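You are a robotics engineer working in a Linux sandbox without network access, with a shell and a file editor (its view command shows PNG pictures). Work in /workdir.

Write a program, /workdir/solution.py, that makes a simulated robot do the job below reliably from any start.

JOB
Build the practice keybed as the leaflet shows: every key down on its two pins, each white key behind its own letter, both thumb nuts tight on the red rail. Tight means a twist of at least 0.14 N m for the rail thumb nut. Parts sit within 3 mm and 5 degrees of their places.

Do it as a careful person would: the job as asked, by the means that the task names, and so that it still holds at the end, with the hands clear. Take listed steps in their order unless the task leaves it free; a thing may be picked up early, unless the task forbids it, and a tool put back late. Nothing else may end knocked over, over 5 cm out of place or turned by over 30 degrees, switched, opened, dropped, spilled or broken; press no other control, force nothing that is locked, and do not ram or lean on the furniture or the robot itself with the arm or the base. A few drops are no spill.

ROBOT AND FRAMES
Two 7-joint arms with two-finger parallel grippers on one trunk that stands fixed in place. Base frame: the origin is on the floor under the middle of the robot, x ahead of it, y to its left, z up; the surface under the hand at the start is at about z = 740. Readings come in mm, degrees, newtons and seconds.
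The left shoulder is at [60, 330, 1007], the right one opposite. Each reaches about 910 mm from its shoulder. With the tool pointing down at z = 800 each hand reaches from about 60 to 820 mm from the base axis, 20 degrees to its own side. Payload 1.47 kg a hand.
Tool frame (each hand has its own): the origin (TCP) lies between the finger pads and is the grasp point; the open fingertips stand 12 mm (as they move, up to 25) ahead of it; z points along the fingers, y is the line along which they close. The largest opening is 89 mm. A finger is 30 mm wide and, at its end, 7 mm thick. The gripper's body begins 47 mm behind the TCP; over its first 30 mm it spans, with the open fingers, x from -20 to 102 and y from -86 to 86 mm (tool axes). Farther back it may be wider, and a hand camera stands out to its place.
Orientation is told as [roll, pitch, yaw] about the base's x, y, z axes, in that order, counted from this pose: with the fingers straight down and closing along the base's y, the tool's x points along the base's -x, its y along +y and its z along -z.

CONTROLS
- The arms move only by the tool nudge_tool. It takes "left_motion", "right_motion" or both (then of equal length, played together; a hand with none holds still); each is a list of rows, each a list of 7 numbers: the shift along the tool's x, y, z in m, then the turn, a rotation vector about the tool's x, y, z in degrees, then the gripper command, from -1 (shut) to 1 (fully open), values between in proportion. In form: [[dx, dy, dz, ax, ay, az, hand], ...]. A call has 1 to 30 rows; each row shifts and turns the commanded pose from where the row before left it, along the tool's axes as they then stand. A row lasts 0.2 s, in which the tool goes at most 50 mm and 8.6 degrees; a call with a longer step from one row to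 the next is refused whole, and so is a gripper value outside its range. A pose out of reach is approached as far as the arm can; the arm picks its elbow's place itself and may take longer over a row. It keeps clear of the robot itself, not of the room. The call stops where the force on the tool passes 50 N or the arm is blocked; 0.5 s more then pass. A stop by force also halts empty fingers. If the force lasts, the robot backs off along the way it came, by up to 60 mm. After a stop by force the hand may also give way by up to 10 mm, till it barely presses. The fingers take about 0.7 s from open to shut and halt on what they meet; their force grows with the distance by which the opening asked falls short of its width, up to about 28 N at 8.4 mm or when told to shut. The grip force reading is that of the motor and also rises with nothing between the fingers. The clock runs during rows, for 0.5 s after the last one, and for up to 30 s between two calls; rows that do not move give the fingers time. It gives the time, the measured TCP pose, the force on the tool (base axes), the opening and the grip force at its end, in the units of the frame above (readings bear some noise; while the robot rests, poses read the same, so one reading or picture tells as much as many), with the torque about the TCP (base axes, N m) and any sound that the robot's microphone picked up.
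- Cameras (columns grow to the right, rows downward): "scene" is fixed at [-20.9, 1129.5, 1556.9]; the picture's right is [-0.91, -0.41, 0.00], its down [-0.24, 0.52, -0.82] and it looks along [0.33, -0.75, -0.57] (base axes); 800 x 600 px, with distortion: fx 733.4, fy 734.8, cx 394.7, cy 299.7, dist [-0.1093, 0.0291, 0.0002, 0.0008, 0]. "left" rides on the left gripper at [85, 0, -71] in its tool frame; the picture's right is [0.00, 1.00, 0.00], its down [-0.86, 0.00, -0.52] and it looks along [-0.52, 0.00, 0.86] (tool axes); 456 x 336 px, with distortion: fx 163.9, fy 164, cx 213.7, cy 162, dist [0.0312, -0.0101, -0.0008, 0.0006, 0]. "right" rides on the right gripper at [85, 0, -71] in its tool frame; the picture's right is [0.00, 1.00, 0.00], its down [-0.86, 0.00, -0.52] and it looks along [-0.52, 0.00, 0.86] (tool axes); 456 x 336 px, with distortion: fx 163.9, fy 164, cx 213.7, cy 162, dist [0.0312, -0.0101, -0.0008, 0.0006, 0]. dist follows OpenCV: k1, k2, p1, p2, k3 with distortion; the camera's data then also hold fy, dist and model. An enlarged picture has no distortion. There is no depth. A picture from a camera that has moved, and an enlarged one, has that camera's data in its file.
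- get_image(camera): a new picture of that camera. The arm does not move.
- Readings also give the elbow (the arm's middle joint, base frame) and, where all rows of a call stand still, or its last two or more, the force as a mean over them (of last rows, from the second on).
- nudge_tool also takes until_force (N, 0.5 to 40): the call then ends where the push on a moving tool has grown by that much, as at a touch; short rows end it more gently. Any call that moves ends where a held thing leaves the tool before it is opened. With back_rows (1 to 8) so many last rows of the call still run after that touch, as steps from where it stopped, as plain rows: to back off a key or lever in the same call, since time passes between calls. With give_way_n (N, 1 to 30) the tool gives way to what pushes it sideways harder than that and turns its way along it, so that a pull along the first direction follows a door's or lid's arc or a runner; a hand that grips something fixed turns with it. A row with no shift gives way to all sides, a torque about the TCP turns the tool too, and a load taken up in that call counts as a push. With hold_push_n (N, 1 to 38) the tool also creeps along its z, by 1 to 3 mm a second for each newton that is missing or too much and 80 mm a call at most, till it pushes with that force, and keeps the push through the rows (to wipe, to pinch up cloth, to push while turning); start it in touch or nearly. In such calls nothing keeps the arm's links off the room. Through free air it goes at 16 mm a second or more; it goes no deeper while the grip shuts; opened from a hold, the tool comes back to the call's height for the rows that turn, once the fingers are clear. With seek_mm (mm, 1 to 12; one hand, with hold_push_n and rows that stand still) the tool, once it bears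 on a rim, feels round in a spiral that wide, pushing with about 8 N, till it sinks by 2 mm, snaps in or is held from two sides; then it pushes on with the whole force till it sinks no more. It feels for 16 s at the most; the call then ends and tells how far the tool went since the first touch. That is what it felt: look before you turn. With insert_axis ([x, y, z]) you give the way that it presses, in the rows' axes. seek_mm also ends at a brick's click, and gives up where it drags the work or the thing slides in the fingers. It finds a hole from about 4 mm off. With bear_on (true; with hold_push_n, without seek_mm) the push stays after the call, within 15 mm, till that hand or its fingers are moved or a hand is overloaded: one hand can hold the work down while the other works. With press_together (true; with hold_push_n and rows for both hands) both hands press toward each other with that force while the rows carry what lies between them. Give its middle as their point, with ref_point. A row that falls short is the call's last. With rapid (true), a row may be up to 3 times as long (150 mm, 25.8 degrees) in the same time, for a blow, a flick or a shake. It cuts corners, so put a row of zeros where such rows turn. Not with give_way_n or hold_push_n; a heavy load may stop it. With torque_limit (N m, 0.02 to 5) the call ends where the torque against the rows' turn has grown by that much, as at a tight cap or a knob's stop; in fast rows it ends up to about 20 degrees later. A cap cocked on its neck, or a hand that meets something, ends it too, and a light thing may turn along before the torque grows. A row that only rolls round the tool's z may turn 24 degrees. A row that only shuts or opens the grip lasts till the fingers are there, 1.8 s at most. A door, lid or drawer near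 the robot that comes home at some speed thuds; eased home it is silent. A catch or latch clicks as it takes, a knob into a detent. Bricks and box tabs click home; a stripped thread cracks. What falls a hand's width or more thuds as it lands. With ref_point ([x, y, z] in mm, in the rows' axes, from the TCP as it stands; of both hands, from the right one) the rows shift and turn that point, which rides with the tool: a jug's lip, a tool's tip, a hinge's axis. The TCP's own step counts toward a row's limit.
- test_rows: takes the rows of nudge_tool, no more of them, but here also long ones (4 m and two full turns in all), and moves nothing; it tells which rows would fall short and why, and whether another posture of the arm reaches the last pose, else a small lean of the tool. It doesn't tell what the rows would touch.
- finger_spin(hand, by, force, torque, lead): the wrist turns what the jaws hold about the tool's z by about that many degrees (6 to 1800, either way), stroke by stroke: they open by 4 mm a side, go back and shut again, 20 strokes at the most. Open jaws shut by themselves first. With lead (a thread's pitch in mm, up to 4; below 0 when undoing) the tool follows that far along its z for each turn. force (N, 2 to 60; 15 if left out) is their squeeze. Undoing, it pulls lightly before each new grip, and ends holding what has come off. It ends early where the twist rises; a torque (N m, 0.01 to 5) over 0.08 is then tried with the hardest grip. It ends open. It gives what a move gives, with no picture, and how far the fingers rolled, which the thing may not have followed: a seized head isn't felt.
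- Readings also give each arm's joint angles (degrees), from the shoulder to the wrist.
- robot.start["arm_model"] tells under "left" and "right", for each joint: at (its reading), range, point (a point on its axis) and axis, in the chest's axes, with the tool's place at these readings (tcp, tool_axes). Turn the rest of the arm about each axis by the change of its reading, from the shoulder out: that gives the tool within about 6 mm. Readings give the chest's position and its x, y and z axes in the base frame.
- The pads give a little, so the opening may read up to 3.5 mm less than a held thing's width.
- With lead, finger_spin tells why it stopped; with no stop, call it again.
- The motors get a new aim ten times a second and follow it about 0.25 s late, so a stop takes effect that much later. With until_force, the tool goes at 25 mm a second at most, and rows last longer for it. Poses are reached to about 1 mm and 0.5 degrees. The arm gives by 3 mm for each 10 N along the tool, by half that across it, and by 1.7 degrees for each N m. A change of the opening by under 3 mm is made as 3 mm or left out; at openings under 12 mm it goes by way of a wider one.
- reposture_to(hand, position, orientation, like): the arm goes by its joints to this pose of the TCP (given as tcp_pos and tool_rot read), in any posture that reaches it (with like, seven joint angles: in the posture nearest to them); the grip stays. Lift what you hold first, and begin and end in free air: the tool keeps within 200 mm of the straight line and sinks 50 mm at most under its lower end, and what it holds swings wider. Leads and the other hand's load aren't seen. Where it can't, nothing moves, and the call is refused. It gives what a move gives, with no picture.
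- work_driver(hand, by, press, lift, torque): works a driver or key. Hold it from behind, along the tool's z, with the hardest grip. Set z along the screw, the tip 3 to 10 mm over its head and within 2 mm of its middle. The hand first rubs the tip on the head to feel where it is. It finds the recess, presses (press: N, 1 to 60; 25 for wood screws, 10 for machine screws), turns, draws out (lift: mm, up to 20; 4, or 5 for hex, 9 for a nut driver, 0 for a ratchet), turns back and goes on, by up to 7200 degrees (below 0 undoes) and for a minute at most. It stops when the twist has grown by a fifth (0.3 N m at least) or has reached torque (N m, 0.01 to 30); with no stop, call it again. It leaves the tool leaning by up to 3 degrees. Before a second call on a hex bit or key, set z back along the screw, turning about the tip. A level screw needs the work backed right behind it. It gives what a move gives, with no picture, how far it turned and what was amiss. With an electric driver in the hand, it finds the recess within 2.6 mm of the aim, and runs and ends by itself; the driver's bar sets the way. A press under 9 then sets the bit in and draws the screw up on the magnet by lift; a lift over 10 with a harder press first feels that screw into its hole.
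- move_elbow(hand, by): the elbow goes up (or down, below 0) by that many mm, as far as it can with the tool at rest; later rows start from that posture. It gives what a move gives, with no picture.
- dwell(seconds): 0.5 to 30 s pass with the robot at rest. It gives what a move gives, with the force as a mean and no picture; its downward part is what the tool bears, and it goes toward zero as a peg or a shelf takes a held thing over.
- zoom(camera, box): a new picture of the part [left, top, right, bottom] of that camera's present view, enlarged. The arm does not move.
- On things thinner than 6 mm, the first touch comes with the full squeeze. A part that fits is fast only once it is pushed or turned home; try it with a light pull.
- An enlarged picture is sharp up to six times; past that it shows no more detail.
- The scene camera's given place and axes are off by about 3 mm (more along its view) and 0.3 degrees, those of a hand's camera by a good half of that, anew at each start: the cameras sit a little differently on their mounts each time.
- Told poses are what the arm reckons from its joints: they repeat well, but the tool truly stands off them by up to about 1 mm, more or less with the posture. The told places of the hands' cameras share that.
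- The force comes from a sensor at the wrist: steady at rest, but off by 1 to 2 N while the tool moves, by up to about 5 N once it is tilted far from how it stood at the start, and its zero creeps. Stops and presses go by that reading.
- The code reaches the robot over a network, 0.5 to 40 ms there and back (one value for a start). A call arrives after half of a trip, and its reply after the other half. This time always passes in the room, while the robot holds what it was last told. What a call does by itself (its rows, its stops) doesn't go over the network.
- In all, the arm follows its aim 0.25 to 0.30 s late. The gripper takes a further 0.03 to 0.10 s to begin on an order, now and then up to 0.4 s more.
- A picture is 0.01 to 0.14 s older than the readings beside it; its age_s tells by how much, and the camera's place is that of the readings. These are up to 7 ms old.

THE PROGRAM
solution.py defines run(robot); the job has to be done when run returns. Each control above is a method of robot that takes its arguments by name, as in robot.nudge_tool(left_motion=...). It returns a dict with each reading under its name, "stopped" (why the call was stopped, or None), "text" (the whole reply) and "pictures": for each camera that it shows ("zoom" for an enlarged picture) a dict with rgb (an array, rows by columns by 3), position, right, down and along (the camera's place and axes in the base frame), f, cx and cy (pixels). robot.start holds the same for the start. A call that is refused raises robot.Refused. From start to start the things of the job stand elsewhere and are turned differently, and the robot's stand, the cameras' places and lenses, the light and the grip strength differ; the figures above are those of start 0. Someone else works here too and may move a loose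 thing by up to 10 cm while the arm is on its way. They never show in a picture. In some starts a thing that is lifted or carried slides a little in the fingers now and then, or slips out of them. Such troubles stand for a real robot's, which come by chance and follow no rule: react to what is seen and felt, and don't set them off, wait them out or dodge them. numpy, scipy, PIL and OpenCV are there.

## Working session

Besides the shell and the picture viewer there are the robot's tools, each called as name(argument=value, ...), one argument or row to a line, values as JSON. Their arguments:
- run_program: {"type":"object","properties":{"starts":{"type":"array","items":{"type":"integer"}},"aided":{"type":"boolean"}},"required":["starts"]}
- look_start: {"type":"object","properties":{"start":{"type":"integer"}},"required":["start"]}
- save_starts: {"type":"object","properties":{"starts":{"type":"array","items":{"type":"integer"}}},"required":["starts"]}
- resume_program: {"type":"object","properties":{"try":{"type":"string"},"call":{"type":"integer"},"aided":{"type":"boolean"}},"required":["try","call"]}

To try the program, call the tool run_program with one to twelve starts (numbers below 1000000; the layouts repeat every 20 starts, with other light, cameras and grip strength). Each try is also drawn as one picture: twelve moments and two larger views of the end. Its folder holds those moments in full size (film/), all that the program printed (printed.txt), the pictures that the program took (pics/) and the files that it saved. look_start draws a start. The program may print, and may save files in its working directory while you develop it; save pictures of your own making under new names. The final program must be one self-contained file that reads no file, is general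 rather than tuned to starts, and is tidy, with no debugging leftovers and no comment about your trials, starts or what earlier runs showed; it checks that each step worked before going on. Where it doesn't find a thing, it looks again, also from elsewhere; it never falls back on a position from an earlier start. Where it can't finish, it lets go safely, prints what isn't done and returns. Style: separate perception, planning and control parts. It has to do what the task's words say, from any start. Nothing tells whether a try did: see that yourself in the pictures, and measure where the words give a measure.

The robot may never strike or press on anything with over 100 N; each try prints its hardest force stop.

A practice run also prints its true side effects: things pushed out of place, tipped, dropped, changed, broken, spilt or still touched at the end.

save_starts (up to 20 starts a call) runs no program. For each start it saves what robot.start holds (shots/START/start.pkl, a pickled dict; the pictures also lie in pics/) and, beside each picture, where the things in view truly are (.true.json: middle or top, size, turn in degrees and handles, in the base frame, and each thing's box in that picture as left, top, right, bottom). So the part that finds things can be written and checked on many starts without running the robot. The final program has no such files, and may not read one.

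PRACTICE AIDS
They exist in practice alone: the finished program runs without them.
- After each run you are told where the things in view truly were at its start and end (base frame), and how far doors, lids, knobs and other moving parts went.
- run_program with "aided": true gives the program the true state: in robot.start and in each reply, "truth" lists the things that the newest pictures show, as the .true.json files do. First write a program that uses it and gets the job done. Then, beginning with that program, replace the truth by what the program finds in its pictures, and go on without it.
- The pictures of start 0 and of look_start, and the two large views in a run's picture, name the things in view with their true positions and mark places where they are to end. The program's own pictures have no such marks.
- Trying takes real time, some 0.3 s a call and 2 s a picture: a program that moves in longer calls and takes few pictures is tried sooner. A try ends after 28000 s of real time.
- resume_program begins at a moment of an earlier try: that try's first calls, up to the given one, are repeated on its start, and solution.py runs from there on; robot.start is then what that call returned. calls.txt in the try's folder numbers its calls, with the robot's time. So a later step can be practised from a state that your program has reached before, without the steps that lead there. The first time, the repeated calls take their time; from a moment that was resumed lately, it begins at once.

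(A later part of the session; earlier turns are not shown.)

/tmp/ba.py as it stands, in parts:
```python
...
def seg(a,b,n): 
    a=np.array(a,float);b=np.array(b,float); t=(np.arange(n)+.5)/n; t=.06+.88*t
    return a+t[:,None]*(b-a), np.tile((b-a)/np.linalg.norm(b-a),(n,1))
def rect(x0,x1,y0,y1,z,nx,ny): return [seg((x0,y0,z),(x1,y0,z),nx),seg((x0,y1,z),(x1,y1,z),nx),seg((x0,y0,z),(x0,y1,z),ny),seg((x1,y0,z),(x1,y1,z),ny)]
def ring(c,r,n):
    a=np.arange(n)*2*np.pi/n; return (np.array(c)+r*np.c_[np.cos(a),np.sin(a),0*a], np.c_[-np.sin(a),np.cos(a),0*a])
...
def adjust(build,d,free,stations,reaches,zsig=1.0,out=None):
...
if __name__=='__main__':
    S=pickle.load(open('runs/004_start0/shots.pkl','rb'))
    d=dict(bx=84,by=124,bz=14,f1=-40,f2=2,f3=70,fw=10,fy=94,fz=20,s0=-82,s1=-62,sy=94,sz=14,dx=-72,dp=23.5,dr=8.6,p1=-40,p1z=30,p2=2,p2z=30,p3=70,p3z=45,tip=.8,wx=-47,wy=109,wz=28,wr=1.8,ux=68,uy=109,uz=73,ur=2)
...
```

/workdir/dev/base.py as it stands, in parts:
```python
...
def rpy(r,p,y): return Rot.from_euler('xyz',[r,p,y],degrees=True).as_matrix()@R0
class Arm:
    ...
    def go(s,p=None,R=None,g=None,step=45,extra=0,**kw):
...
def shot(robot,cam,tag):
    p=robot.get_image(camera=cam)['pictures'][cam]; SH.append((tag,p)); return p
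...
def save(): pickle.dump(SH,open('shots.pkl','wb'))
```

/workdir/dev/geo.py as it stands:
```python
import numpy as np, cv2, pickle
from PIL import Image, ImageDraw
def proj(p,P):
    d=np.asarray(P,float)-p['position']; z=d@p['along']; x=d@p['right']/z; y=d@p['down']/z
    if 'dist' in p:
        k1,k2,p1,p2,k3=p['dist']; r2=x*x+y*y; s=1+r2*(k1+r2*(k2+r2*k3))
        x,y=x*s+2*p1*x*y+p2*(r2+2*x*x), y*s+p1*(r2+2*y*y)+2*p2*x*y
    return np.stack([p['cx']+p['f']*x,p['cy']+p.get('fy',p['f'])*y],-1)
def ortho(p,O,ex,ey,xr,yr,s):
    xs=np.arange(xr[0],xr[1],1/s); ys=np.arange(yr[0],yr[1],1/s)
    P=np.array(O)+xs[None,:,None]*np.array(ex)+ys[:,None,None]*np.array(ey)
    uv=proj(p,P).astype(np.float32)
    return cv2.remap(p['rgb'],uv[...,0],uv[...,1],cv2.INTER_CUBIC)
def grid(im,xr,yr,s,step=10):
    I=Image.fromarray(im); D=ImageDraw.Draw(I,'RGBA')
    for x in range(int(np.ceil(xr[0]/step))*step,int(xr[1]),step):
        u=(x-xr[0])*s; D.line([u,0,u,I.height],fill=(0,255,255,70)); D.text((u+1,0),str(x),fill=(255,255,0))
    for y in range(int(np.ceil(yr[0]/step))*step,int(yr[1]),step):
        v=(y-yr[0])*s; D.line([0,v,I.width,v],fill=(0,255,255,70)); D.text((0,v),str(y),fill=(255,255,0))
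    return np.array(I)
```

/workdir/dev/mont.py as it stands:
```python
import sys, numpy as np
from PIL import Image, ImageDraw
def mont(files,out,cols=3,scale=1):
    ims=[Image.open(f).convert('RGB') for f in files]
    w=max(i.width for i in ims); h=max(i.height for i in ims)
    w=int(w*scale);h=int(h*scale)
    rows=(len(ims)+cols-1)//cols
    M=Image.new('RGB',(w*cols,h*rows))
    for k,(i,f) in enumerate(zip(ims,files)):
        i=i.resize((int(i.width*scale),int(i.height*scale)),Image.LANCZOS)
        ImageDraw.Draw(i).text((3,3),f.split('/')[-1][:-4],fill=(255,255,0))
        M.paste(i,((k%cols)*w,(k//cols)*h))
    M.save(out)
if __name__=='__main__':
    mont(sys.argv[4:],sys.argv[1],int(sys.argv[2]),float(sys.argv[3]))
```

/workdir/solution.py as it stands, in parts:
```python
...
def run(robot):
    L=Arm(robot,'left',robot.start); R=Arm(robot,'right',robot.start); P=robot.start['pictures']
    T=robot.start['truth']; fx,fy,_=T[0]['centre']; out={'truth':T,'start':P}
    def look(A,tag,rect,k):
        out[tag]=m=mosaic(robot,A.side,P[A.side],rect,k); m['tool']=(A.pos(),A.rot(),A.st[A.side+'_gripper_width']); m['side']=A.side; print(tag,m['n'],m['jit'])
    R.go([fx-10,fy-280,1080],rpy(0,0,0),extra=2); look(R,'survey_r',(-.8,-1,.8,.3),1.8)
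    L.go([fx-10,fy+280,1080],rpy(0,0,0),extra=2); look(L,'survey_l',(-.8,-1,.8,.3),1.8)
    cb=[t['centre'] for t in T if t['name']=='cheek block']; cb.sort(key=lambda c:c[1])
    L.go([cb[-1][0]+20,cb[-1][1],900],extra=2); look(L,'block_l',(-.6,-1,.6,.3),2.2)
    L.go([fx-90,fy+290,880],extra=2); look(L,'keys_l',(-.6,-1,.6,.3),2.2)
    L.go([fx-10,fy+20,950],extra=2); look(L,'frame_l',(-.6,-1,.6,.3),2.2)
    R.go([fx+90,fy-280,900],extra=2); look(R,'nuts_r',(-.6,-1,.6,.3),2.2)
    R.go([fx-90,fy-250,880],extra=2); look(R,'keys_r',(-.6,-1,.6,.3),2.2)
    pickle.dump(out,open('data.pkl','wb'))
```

View /tmp/a.png

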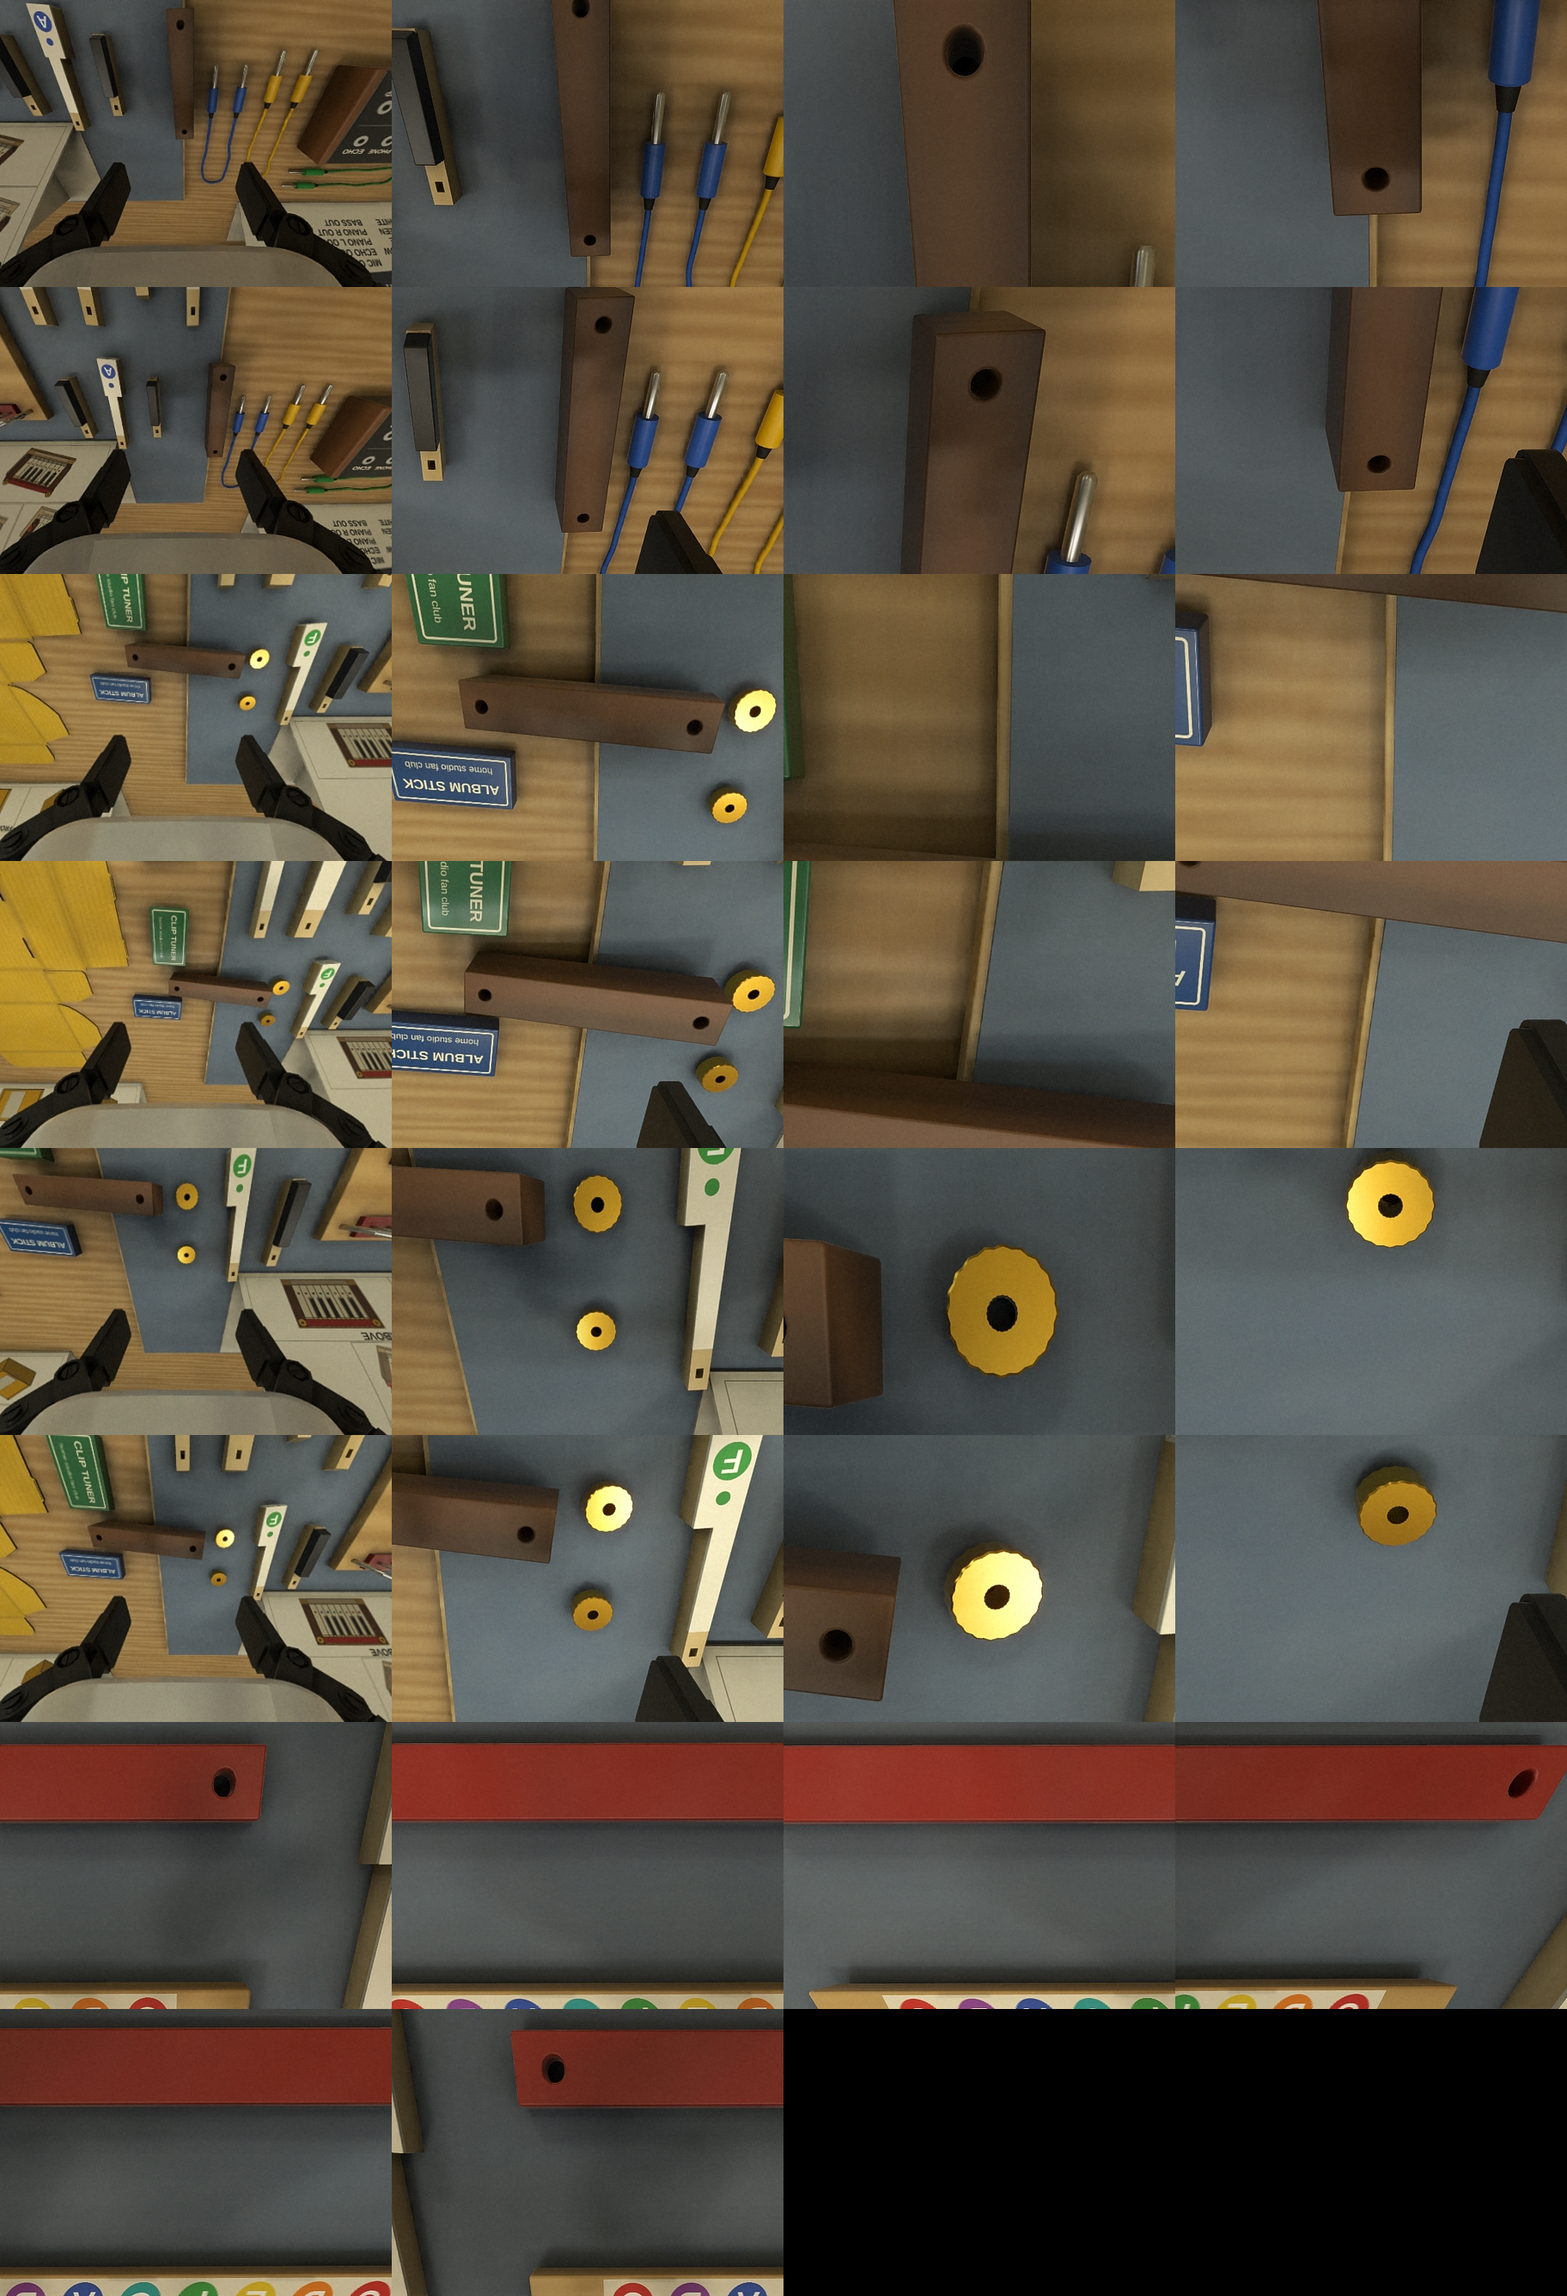

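View /tmp/b.png

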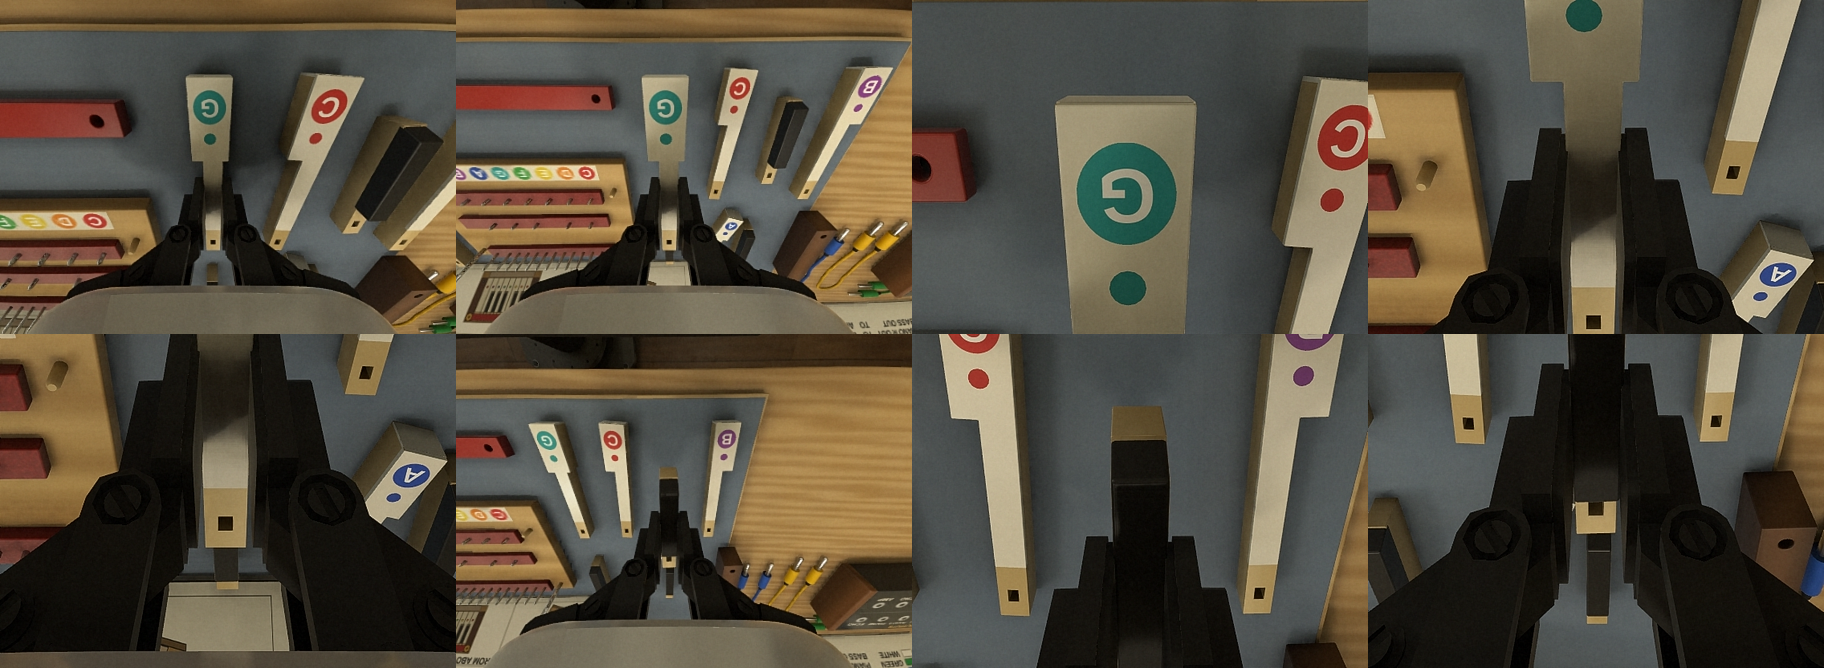

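```bash
cd /workdir; cp /tmp/ba.py dev/ba.py; cat > /tmp/ba3.py <<'E'
import sys; sys.path.insert(0,'dev')
from ba import *
np.set_printoptions(suppress=True,linewidth=150)
S=pickle.load(open('runs/004_start0/shots.pkl','rb'))
T=json.load(open([f for f in __import__('glob').glob('shots/0/pics/*scene*.true.json')][0]))['things']
def st(tag,c,yaw,z=0): return [[[c[0],c[1],z,0,0,yaw],[p for t,p in S if t.startswith(tag) and t.endswith(str(j)) and 'full' not in t]] for j in (0,1)]
def key(d):
    E=[seg((d['x0'],d['h0'],0),(d['xs'],d['h0'],0),12),seg((d['x0'],d['h1'],0),(d['xs'],d['h1'],0),12),
       seg((d['xs'],d['t0'],0),(d['x1'],d['t0'],0),24),seg((d['xs'],d['t1'],0),(d['x1'],d['t1'],0),24),
       seg((d['x0'],d['h0'],0),(d['x0'],d['h1'],0),8),seg((d['x1'],d['t0'],0),(d['x1'],d['t1'],0),8),seg((d['xw'],d['t0'],0),(d['xw'],d['t1'],0),8),
       ring((-56,0,0),d['dr'],24),ring((d['ox'],0,0),d['or'],12)]
    if d['h1']-d['t1']>3: E.append(seg((d['xs'],d['t1'],0),(d['xs'],d['h1'],0),4))
    if d['t0']-d['h0']>3: E.append(seg((d['xs'],d['t0'],0),(d['xs'],d['h0'],0),4))
    E+=rect(d['a0'],d['a1'],d['b0'],d['b1'],0,4,4)
    return E
off=dict(lowc=4.7,d=0,e=-4.7,f=5.04,g=1.68,a=-1.68,b=-5.04,highc=0)
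for t in T[1:9]:
    n=t['name'].replace(' piano key','').replace(' ',''); tag=n+str(int(t['centre'][1]))+'_'; o=off[n]; w=11.15 if n=='highc' else 6.3
    d=dict(x0=-70,xs=-24,x1=70,xw=42,h0=-11.15,h1=11.15,t0=o-w,t1=o+w,dr=8.5,ox=-39,a0=54.7,a1=61.3,b0=o-2.3,b1=o+2.3); d['or']=3.5
    s=st(tag,t['centre'],t['yaw']+90,770)
    import io,contextlib
    with contextlib.redirect_stdout(io.StringIO()): d,X=adjust(key,d,[],s,[10,6,4])
    for a,x in zip(s,X): a[0]=np.r_[x[:2],770,0,0,x[5]]
    print(n,end=' '); d,X=adjust(key,d,list(d),s,[4,3,3,2],zsig=.7); print(np.round(np.array(X)[:,[0,1,2,5]],1).tolist())
def sharp(d):
    E=[seg((d['c0'],-d['cw'],11),(d['c1'],-d['cw'],11),16),seg((d['c0'],d['cw'],11),(d['c1'],d['cw'],11),16),seg((d['c1'],-d['cw'],d['cz']),(d['c1'],d['cw'],d['cz']),8),
       seg((22,-d['w'],0),(46,-d['w'],0),10),seg((22,d['w'],0),(46,d['w'],0),10),seg((d['x1'],-d['w'],0),(d['x1'],d['w'],0),8)]
    E+=rect(d['a0'],d['a1'],-d['b'],d['b'],0,4,4)
    return E
for t in T:
  if t['name'].startswith('sharp') and int(t['centre'][1]) in(361,-155) and t['centre'][0]<400:
    tag='sharp%d_'%t['centre'][1]
    ims=[p['rgb'][:334,:456] for tt,p in S if tt.startswith(tag) and 'full' not in tt]
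    Image.fromarray(np.vstack([np.hstack(ims[:3]),np.hstack(ims[3:6])])).save('/tmp/s%d.png'%t['centre'][1])
def block(d):
    return rect(d['x0'],d['x1'],-d['w'],d['w'],0,30,8)+[ring((-d['h'],0,0),d['r'],16),ring((d['h'],0,0),d['r'],16)]
s=st('cheekblock452_',(489,452),2,786); d=dict(x0=-70,x1=70,w=13,h=58,r=4.5)
d,X=adjust(block,d,[],s,[10,6,4]); 
for a,x in zip(s,X): a[0]=np.r_[x[:2],786,0,0,x[5]]
d,X=adjust(block,d,list(d),s,[6,4,3,3,2],zsig=.7,out=('/tmp/a.png',(1,2,3,4))); print(np.round(X,1))
E
python3 /tmp/ba3.py; python3 dev/mont.py /tmp/b.png 1 1 /tmp/s361.png /tmp/s-155.png
```

```text
lowc n 560 mad 0.124 {'x0': -69.96, 'xs': -24.07, 'x1': 69.38, 'xw': 41.55, 'h0': -11.17, 'h1': 11.02, 't0': -1.8, 't1': 10.99, 'dr': 8.48, 'ox': -39.0, 'a0': 54.17, 'a1': 60.9, 'b0': 2.34, 'b1': 6.92, 'or': 3.43}
[[310.5, 303.7, 770.1, -3.8], [310.2, 303.5, 769.9, -3.8]]
d n 576 mad 0.146 {'x0': -69.97, 'xs': -24.03, 'x1': 69.47, 'xw': 41.53, 'h0': -11.17, 'h1': 11.11, 't0': -6.5, 't1': 6.34, 'dr': 8.49, 'ox': -38.97, 'a0': 54.32, 'a1': 60.89, 'b0': -2.29, 'b1': 2.08, 'or': 3.43}
[[308.8, -266.9, 770.1, 1.1], [308.7, -266.8, 769.9, 1.0]]
e n 559 mad 0.118 {'x0': -69.99, 'xs': -24.0, 'x1': 69.54, 'xw': 41.65, 'h0': -11.19, 'h1': 11.07, 't0': -11.19, 't1': 1.67, 'dr': 8.5, 'ox': -38.97, 'a0': 54.36, 'a1': 60.93, 'b0': -6.96, 'b1': -2.54, 'or': 3.42}
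[[308.7, -98.7, 770.1, -3.0], [308.9, -98.9, 769.9, -3.0]]
f n 560 mad 0.141 {'x0': -70.0, 'xs': -24.05, 'x1': 69.31, 'xw': 41.52, 'h0': -11.15, 'h1': 11.11, 't0': -1.12, 't1': 11.06, 'dr': 8.49, 'ox': -38.99, 'a0': 54.15, 'a1': 60.79, 'b0': 2.72, 'b1': 7.25, 'or': 3.42}
[[482.0, -154.9, 770.2, 4.0], [482.0, -154.9, 769.8, 4.0]]
g n 576 mad 0.144 {'x0': -69.97, 'xs': -24.16, 'x1': 69.53, 'xw': 41.55, 'h0': -11.15, 'h1': 11.03, 't0': -4.5, 't1': 7.63, 'dr': 8.48, 'ox': -39.0, 'a0': 54.3, 'a1': 60.96, 'b0': -0.65, 'b1': 3.8, 'or': 3.43}
[[310.3, 247.5, 770.1, 0.2], [310.0, 247.6, 769.9, 0.2]]
a n 577 mad 0.151 {'x0': -69.92, 'xs': -24.21, 'x1': 68.93, 'xw': 41.19, 'h0': -11.13, 'h1': 10.98, 't0': -7.83, 't1': 4.26, 'dr': 8.46, 'ox': -39.05, 'a0': 53.81, 'a1': 60.39, 'b0': -3.99, 'b1': 0.4, 'or': 3.42}
[[482.9, 303.5, 770.2, -3.8], [482.5, 303.6, 769.8, -3.8]]
b n 560 mad 0.152 {'x0': -69.94, 'xs': -24.21, 'x1': 69.22, 'xw': 41.31, 'h0': -11.13, 'h1': 10.98, 't0': -11.17, 't1': 0.96, 'dr': 8.47, 'ox': -39.03, 'a0': 54.07, 'a1': 60.7, 'b0': -7.32, 'b1': -2.87, 'or': 3.42}
[[310.2, 415.5, 770.1, 1.2], [310.0, 415.5, 769.9, 1.1]]
highc n 544 mad 0.137 {'x0': -70.0, 'xs': -24.0, 'x1': 69.5, 'xw': 41.65, 'h0': -11.2, 'h1': 11.09, 't0': -11.15, 't1': 11.04, 'dr': 8.5, 'ox': -38.96, 'a0': 54.28, 'a1': 60.99, 'b0': -2.36, 'b1': 2.19, 'or': 3.41}
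[[308.7, -210.9, 770.1, -0.9], [308.9, -210.8, 769.9, -1.0]]
n 379 mad 0.752 {}
n 390 mad 0.3 {'x0': -69.4, 'x1': 69.0, 'w': 12.65, 'h': 57.46, 'r': 3.76}
[[488.2 450.6 786.2  -0.    0.    2.2]
 [488.1 450.5 785.8  -0.1  -0.    2.2]]
```

View /tmp/b.png

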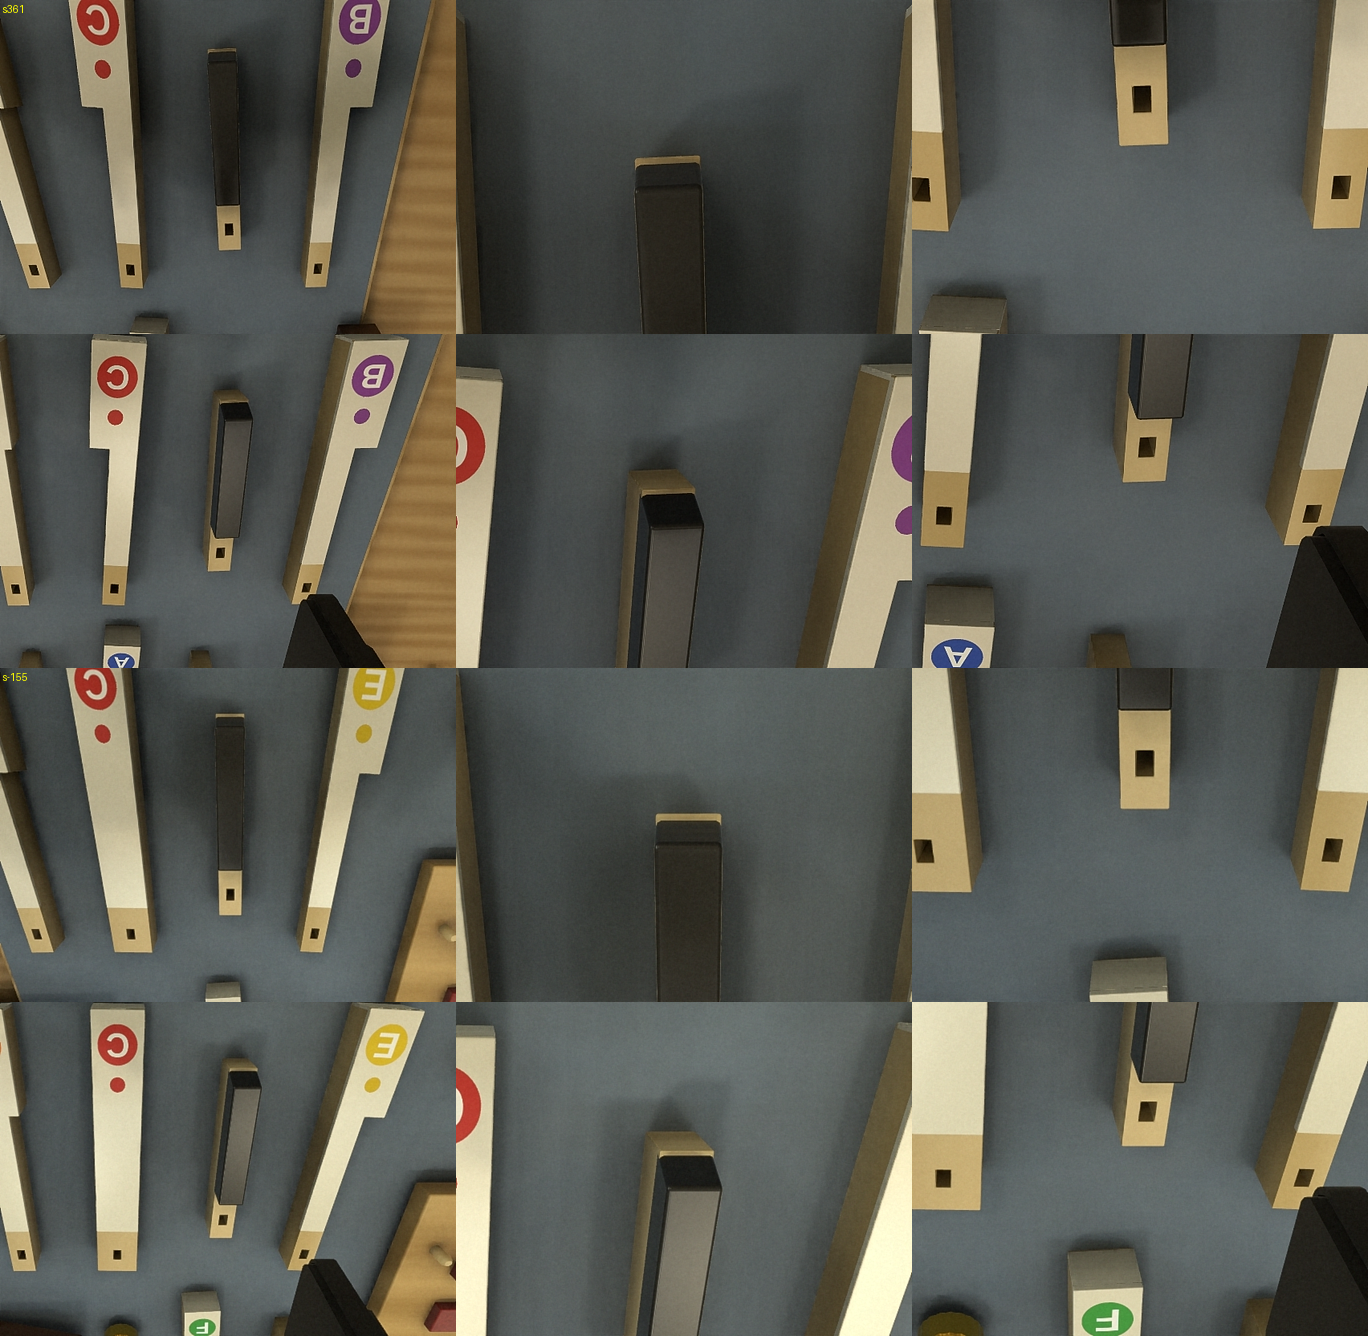

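```bash
cd /workdir; cat > /tmp/ba4.py <<'E'
import sys,io,contextlib; sys.path.insert(0,'dev')
from ba import *
np.set_printoptions(suppress=True,linewidth=150)
S=pickle.load(open('runs/004_start0/shots.pkl','rb'))
def st(tag,c,yaw,z=0): return [[[c[0],c[1],z,0,0,yaw],[p for t,p in S if t.startswith(tag) and t.endswith(str(j)) and 'full' not in t]] for j in (0,1)]
def sharp(d):
    E=[seg((d['c0'],-d['cw'],d['cz']),(d['c1'],-d['cw'],d['cz']),16),seg((d['c0'],d['cw'],d['cz']),(d['c1'],d['cw'],d['cz']),16),seg((d['c1'],-d['cw'],d['cz']),(d['c1'],d['cw'],d['cz']),8),seg((d['c0'],-d['cw'],d['cz']),(d['c0'],d['cw'],d['cz']),8),
       seg((d['cb'],-5,0),(d['cb'],5,0),8),
       seg((28,-d['w'],0),(46,-d['w'],0),10),seg((28,d['w'],0),(46,d['w'],0),10),seg((46,-d['w'],0),(46,d['w'],0),8)]
    E+=rect(d['a0'],d['a1'],-d['b'],d['b'],0,4,4)
    return E
for tag,c,yaw in(('sharp361_',(310,359.5),2),('sharp-155_',(308.8,-155),0)):
    d=dict(c0=-41,c1=18,cw=5.6,cz=11,cb=-45,w=6.2,a0=30.7,a1=37.3,b=2.3)
    s=st(tag,c,yaw,770)
    d,X=adjust(sharp,d,[],s,[6,4,3])
    for a,x in zip(s,X): a[0]=np.r_[x[:2],770,0,0,x[5]]
    d,X=adjust(sharp,d,list(d),s,[6,5,4,3,3,2],zsig=.5,out=('/tmp/a.png',(1,2,4,5))); print(np.round(X,1))
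def rail(d): return rect(-d['w'],d['w'],-d['l'],d['l'],0,6,60)+[ring((0,-108.5,0),d['r'],16),ring((0,108.5,0),d['r'],16)]
for z in (760,762,764):
    s=[[[262,74,z,0,0,0],[p for t,p in S if t in('rail3','rail4')]]]; d=dict(w=10,l=121,r=3.8)
    d,X=adjust(rail,d,[],s,[20,12,8,5],zsig=3); d,X=adjust(rail,d,list(d),[[X[0],s[0][1]]],[8,5,4,3],zsig=5); print(np.round(X,1))
def nut(d): return [ring((0,0,0),d['R'],40),ring((0,0,0),d['r'],20)]
def back(p,u,v,z):
    e=p['along']+p['right']*(u-p['cx'])/p['f']+p['down']*(v-p['cy'])/p['f']; return p['position']+e*(z-p['position'][2])/e[2]
for tag in('front',):
  a=[p for t,p in S if t=='nuts_%s0'%tag][0]; b=[p for t,p in S if t=='nuts_%s1'%tag][0]
  for z in (758,760,762,764,766): print(z,back(a,254,192,z).round(1),back(b,248,188,z).round(1))
  s=[[[*back(a,254,192,762),0,0,0],[a,b]]]
  d,X=adjust(nut,dict(R=11,r=3),['R','r'],s,[8,6,5,4,3],zsig=5); print(np.round(X,1))
E
python3 /tmp/ba4.py; cat > /tmp/v.py <<'E'
import pickle,sys,numpy as np,cv2,glob
sys.path.insert(0,'dev')
from geo import *
from PIL import Image
ims=[]
for s in (0,105,147):
    d=pickle.load(open(f'runs/006_start{s}/data.pkl','rb')); fx,fy,_=d['truth'][0]['centre']
    for k in('survey_l','survey_r'):
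        ims.append(grid(ortho(d[k],(fx,fy,752),(1,0,0),(0,1,0),(-220,300),(-400,400),0.7),(-220,300),(-400,400),0.7,50))
Image.fromarray(np.hstack(ims)).save('/tmp/b.png')
E
python3 /tmp/v.py
```

```text
n 368 mad 0.366 {}
n 366 mad 0.146 {'c0': -41.14, 'c1': 18.11, 'cw': 5.55, 'cz': 10.54, 'cb': -44.8, 'w': 6.0, 'a0': 30.84, 'a1': 37.53, 'b': 2.26}
[[309.9 359.3 770.1   0.   -0.    2.4]
 [309.4 359.2 769.9  -0.    0.1   2.2]]
n 371 mad 0.327 {}
n 367 mad 0.13 {'c0': -41.38, 'c1': 18.08, 'cw': 5.49, 'cz': 10.48, 'cb': -45.04, 'w': 6.05, 'a0': 30.82, 'a1': 37.5, 'b': 2.28}
[[ 308.6 -155.   770.1    0.    -0.     0.5]
 [ 308.6 -154.9  769.9   -0.     0.     0. ]]
n 414 mad 1.467 {}
n 283 mad 0.15 {'w': 10.21, 'l': 121.34, 'r': 3.66}
[[262.4  73.4 762.9  -0.3   0.    0.2]]
n 414 mad 1.466 {}
n 286 mad 0.16 {'w': 10.21, 'l': 121.33, 'r': 3.66}
[[262.4  73.4 762.9  -0.4   0.    0.2]]
n 414 mad 1.476 {}
n 281 mad 0.152 {'w': 10.21, 'l': 121.33, 'r': 3.66}
[[262.4  73.5 762.9  -0.4   0.    0.3]]
758 [ 449.7 -210.8  758. ] [ 452.2 -208.7  758. ]
760 [ 449.8 -210.8  760. ] [ 451.6 -209.3  760. ]
762 [ 449.8 -210.8  762. ] [ 451.  -209.9  762. ]
764 [ 449.8 -210.9  764. ] [ 450.3 -210.5  764. ]
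766 [ 449.9 -210.9  766. ] [ 449.7 -211.1  766. ]
n 119 mad 0.226 {'R': 11.68, 'r': 3.35}
[[ 449.9 -210.9  765.6   -0.     0.    -0. ]]
```

View /tmp/b.png

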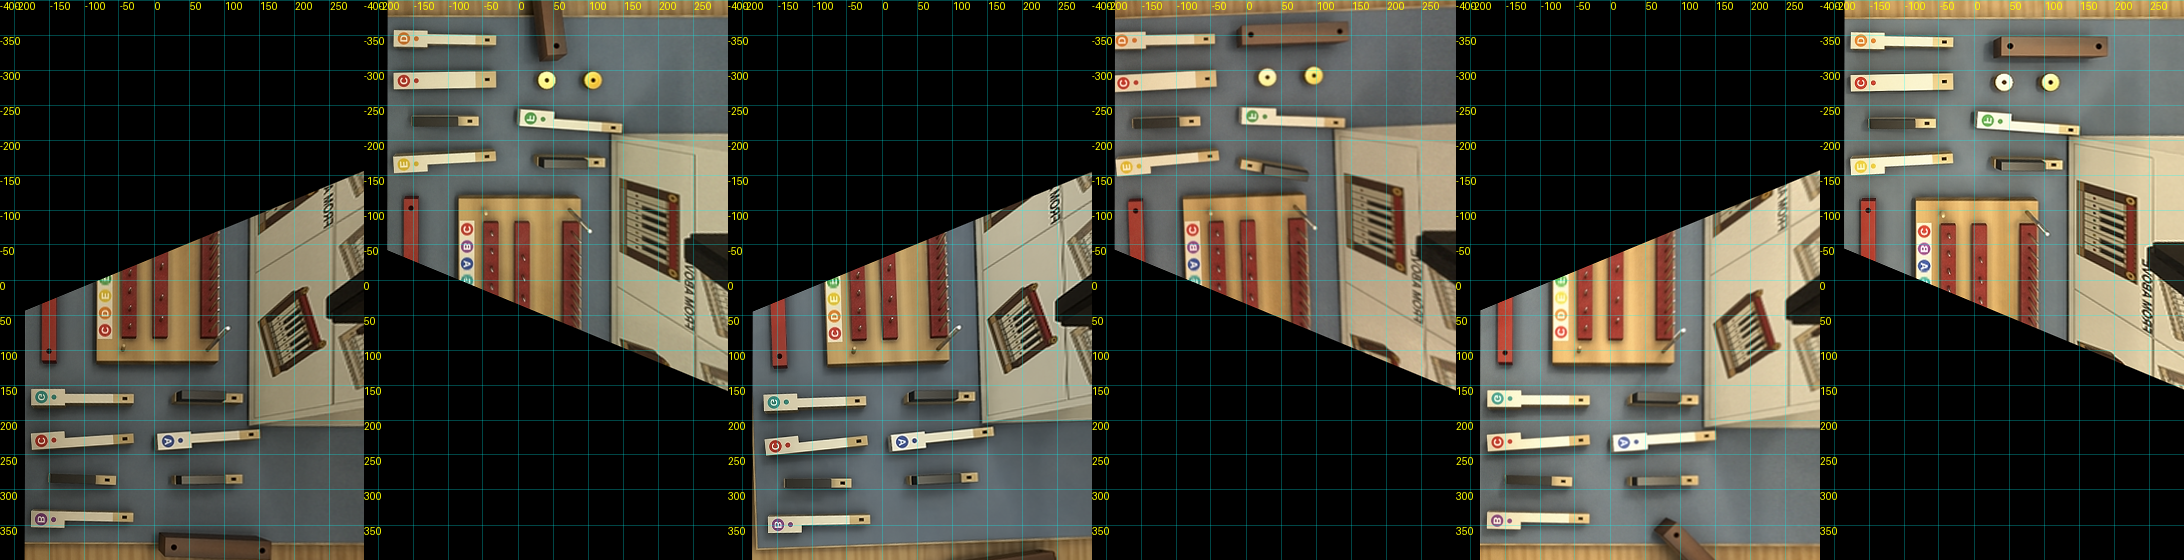

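```bash
cd /workdir; cat > /tmp/v.py <<'E'
import pickle,sys,numpy as np,cv2,glob
sys.path.insert(0,'dev')
from geo import *
from scipy.optimize import least_squares
np.set_printoptions(suppress=True,linewidth=170,precision=2)
s=pickle.load(open('shots/0/start.pkl','rb'))
print(s.keys())
for side in('left','right'):
    m=s['arm_model'][side]
    print(side,m if not isinstance(m,dict) else {k:v for k,v in m.items()})
p=s['pictures']['scene']
def C(x):
    bx,by,lean,W,H=x; a=np.radians(lean)
    return np.array([[bx,by+W/2,752],[bx+H*np.sin(a),by+W/2,752+H*np.cos(a)],[bx+H*np.sin(a),by-W/2,752+H*np.cos(a)]])
r=least_squares(lambda x:np.r_[(proj(p,C(x))-np.array([[296,339],[208,193],[333,108]])).ravel(),(x[0]-538)*.3],[538,75,25,420,297]); print(r.x,r.fun)
E
python3 /tmp/v.py; cat > /tmp/c.py <<'E'
import pickle,sys,numpy as np,cv2,glob,collections
sys.path.insert(0,'dev')
from geo import *
import matplotlib; 
E
python3 /tmp/c.py
```

```text
dict_keys(['stopped', 'text', 'time', 'left_tcp_pos', 'left_tool_rot', 'left_contact_force', 'left_wrist_torque', 'left_gripper_width', 'left_gripper_force', 'left_joint angles', 'left_elbow', 'right_tcp_pos', 'right_tool_rot', 'right_contact_force', 'right_wrist_torque', 'right_gripper_width', 'right_gripper_force', 'right_joint angles', 'right_elbow', 'chest position', 'chest axes', 'pictures', 'arm_model'])
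left {'at': [60.79, -21.29, -21.69, 117.41, -7.68, 82.43, -138.49], 'range': [[-175.0, 175.0], [-116.0, 118.0], [-175.0, 175.0], [-3.0, 181.0], [-175.0, 175.0], [-95.0, 178.0], [-175.0, 175.0]], 'point': [[60.0, 330.0, 0.0], [60.0, 330.0, 0.0], [8.1, 422.9, 273.0], [47.2, 392.6, 290.7], [316.1, 169.0, 322.5], [316.1, 169.0, 322.5], [373.1, 118.4, 225.7]], 'axis': [[0.0, 0.0, -1.0], [0.8728, 0.488, 0.0], [0.1772, -0.3169, -0.9318], [0.643, 0.754, -0.1342], [-0.743, 0.6566, 0.1295], [0.6621, 0.7495, -0.0016], [-0.0006, 0.0027, 1.0]], 'slides': [False, False, False, False, False, False, False], 'tcp': [373.2, 118.0, 75.9], 'tool_axes': [[-1.0, -0.001, -0.0006], [-0.001, 1.0, -0.0027], [0.0006, -0.0027, -1.0]]}
right {'at': [93.47, -41.97, -65.52, 119.96, -37.88, 82.43, -139.15], 'range': [[-175.0, 175.0], [-116.0, 118.0], [-175.0, 175.0], [-3.0, 181.0], [-175.0, 175.0], [-95.0, 178.0], [-175.0, 175.0]], 'point': [[60.0, -330.0, 0.0], [60.0, -330.0, 0.0], [71.9, -525.6, 217.8], [118.6, -506.6, 232.4], [412.8, -315.6, 248.1], [412.8, -315.6, 248.1], [470.4, -265.9, 151.2]], 'axis': [[0.0, 0.0, 1.0], [-0.9982, -0.0605, 0.0], [0.0405, -0.6676, 0.7434], [-0.4546, 0.6503, 0.6087], [0.7507, 0.6475, -0.1311], [-0.6532, 0.7572, -0.0001], [0.0005, 0.0003, -1.0]], 'slides': [False, False, False, False, False, False, False], 'tcp': [470.5, -265.9, 1.4], 'tool_axes': [[-1.0, 0.0011, -0.0005], [0.0011, 1.0, 0.0003], [0.0005, 0.0003, -1.0]]}
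[552.48  52.67  29.87 433.02 299.48] [ 2.11  1.88  0.4   0.56 -0.49 -0.72  4.34]Traceback (most recent call last):
  File "/tmp/c.py", line 4, in <module>
    import matplotlib;
    ^^^^^^^^^^^^^^^^^
ModuleNotFoundError: No module named 'matplotlib'
```

```bash
cd /workdir; cat > dev/e1.py <<'E'
def rows(A,pts):
    out=[];p=A.cp;R=A.cR
    for q,Q in pts:
        q=np.array(q,float); out.append([*map(float,R.T@(q-p)/1000),*map(float,Rot.from_matrix(R.T@Q).as_rotvec(degrees=True)),1.0]); p=q;R=Q
    return out
def run(robot):
    L=Arm(robot,'left',robot.start); R=Arm(robot,'right',robot.start)
    def t(A,pts,tag):
        t0=time.time(); r=robot.test_rows(**{A.side+'_motion':rows(A,pts)}); print(tag,{k:v for k,v in r.items() if k!='pictures'},round(time.time()-t0,2))
    t(L,[((400,300,800),rpy(0,0,0))],'ok')
    t(L,[((400,300,800),rpy(0,0,0)),((800,-100,800),rpy(0,0,0)),((400,300,800),rpy(0,0,0))],'far')
    t(L,[((400,300,800),rpy(0,0,0)),((400,300,800),rpy(0,0,-70))],'yaw')
    t(L,[((400,300,800),rpy(0,0,0)),((400,300,800),rpy(0,0,120)),((400,300,800),rpy(0,0,240))],'yaw2')
    t(L,[((470,-265,1000),rpy(0,0,0))],'self')
    for p in((300,650,790),(450,650,790),(600,650,790),(430,570,790),(300,420,790),(310,75,790),(310,-260,790),(500,-200,790)):
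        t(L,[((p[0],p[1],900),rpy(0,0,0)),(p,rpy(0,0,-8))],str(p))
    R.go([400,-120,950],rpy(45,0,0),g=-.2); L.go([330,120,950],rpy(-45,0,0),g=-.2)
    R.go([400,0,900],g=-.6)
    L.go([330,60,960],g=-.3); L.go([330,0,900],extra=2)
    for c in('left','right','scene'): shot(robot,c,c)
    L.go([345,0,900],extra=2);L.go([355,0,900],extra=2)
    L.go([355,-10,890],extra=2)
    for c in('left','right','scene'): shot(robot,c,c)
E
cat dev/base.py dev/e1.py > solution.py
cat > dev/colstat.py <<'E'
import pickle,sys,numpy as np,cv2,glob,collections
sys.path.insert(0,'dev')
from geo import *
from scipy.spatial.transform import Rotation as Rot
off={'low c':4.7,'d':0,'e':-4.7,'f':5.04,'g':1.68,'a':-1.68,'b':-5.04,'high c':0}
D=collections.defaultdict(list)
for f in sorted(glob.glob('runs/006_*/data.pkl')):
    d=pickle.load(open(f,'rb')); T=d['truth']; fx,fy,_=T[0]['centre']
    for k,p in d.items():
        if k in('truth','start'): continue
        im=cv2.GaussianBlur(p['rgb'],(0,0),.7)
        def put(c,t,pts):
            W=Rot.from_euler('z',t['yaw']+90,degrees=True).apply(pts)+[*t['centre'][:2],0]
            for w,(u,v) in zip(W,proj(p,W)):
                e=w-p['position']
                if 3<u<im.shape[1]-3 and 10<v<im.shape[0]-50 and e@p['along']>0 and abs(e[1]/e[2])<.6: D[c].append((f,k,*im[int(v+.5),int(u+.5)]))
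        for t in T:
            n=t['name'].replace(' piano key','')
            if n in off:
                o=off[n]; put('ivory',t,[(x,o,770) for x in(-28,-10,10,30)]); put('wood',t,[(48,o,770),(65,o,770)]); put('disc '+n[-1],t,[(-39,0,770)])
                put('mat',t,[(0,28,752),(0,-28,752)] if n in('low c','a','high c') else [(0,28*np.sign(fy-t['centre'][1]),752)])
            elif n=='sharp': put('black',t,[(x,0,781) for x in(-30,-15,0,10)]); put('wood',t,[(41,0,770)])
            elif n=='cheek block' and t['tilt']<3: put('brown',t,[(x,0,t['centre'][2]+17) for x in(-40,-20,0,20,40)])
            elif n=='key frame':
                put('board',t,[(x,y,768) for x in(-20,30) for y in(-100,0,100)]); put('felt',t,[(x,y,774) for x in(-45,-3) for y in(-47,0,47)]); put('table',t,[(-100,420,740),(-100,-410,740)])
                if 'start105' not in f: put('rail',t,[(-150,y,762) for y in(-40,0,40)])
        hs=cv2.cvtColor(im,cv2.COLOR_RGB2HSV)
pickle.dump(D,open('/tmp/col.pkl','wb'))
np.set_printoptions(suppress=True,linewidth=170,precision=2)
I=np.full((900,1800,3),128,np.uint8)
for c,v in D.items():
    a=np.array([x[2:] for x in v],float); l=np.log(a+8); F=np.c_[l[:,0]-l[:,1],l[:,1]-l[:,2],l.mean(1)]
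    q=np.percentile(F,[3,50,97],axis=0); print(f'{c:8s}',len(a),np.median(a,0),'rg',q[:,0],'gb',q[:,1],'L',q[:,2])
    for f,col in zip(F,a):
        cv2.circle(I,(int(350+f[0]*400),int(550-f[1]*350)),2,tuple(map(int,col)),-1)
        cv2.circle(I,(int(1100+(f[0]+f[1])*400),int(850-(f[2]-3)*300)),2,tuple(map(int,col)),-1)
Image.fromarray(I).save('/tmp/a.png')
E
python3 dev/colstat.py
```

```text
board    120 [193.5 155.   97. ] rg [0.18 0.2  0.26] gb [0.38 0.45 0.5 ] L [4.76 5.02 5.27]
table    24 [168. 131.  81.] rg [0.2  0.23 0.29] gb [0.43 0.47 0.54] L [4.66 4.86 5.06]
ivory    676 [231. 217. 182.] rg [0.   0.05 0.11] gb [0.1  0.17 0.22] L [5.1  5.38 5.52]
wood     459 [206. 177. 121.] rg [0.12 0.15 0.2 ] gb [0.29 0.38 0.45] L [4.74 5.15 5.33]
disc d   24 [203.5 116.   51. ] rg [0.15 0.51 0.58] gb [0.22 0.75 0.91] L [4.56 4.73 5.25]
mat      245 [88. 93. 93.] rg [-0.08 -0.05  0.  ] gb [-0.05  0.01  0.07] L [4.29 4.6  4.83]
disc e   24 [205. 171.  57.] rg [0.09 0.17 0.23] gb [0.33 1.01 1.34] L [4.61 4.91 5.3 ]
disc f   24 [109.  143.5  81. ] rg [-0.58 -0.25 -0.07] gb [0.29 0.51 0.74] L [4.28 4.75 5.17]
disc c   48 [166.   63.   49.5] rg [0.19 0.95 1.06] gb [0.16 0.22 0.31] L [4.12 4.51 5.28]
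black    411 [82. 77. 68.] rg [0.01 0.06 0.1 ] gb [0.07 0.14 0.2 ] L [3.81 4.42 4.81]
disc g   12 [ 81.  136.5 121. ] rg [-0.73 -0.4  -0.05] gb [0.11 0.16 0.2 ] L [4.53 4.73 5.31]
disc a   13 [101. 106. 141.] rg [-0.16 -0.02  0.06] gb [-0.44 -0.14 -0.01] L [4.54 4.75 5.29]
disc b   24 [118.   67.  105.5] rg [0.12 0.51 0.62] gb [-0.51 -0.39  0.07] L [4.35 4.62 5.29]
brown    155 [109.  82.  59.] rg [0.22 0.28 0.33] gb [0.22 0.29 0.39] L [4.   4.49 4.78]
felt     72 [127.   45.   37.5] rg [0.86 0.92 1.01] gb [0.12 0.18 0.22] L [3.92 4.22 4.53]
rail     34 [153.   60.   45.5] rg [-0.    0.92  0.95] gb [0.02 0.24 0.31] L [4.05 4.44 4.65]
```

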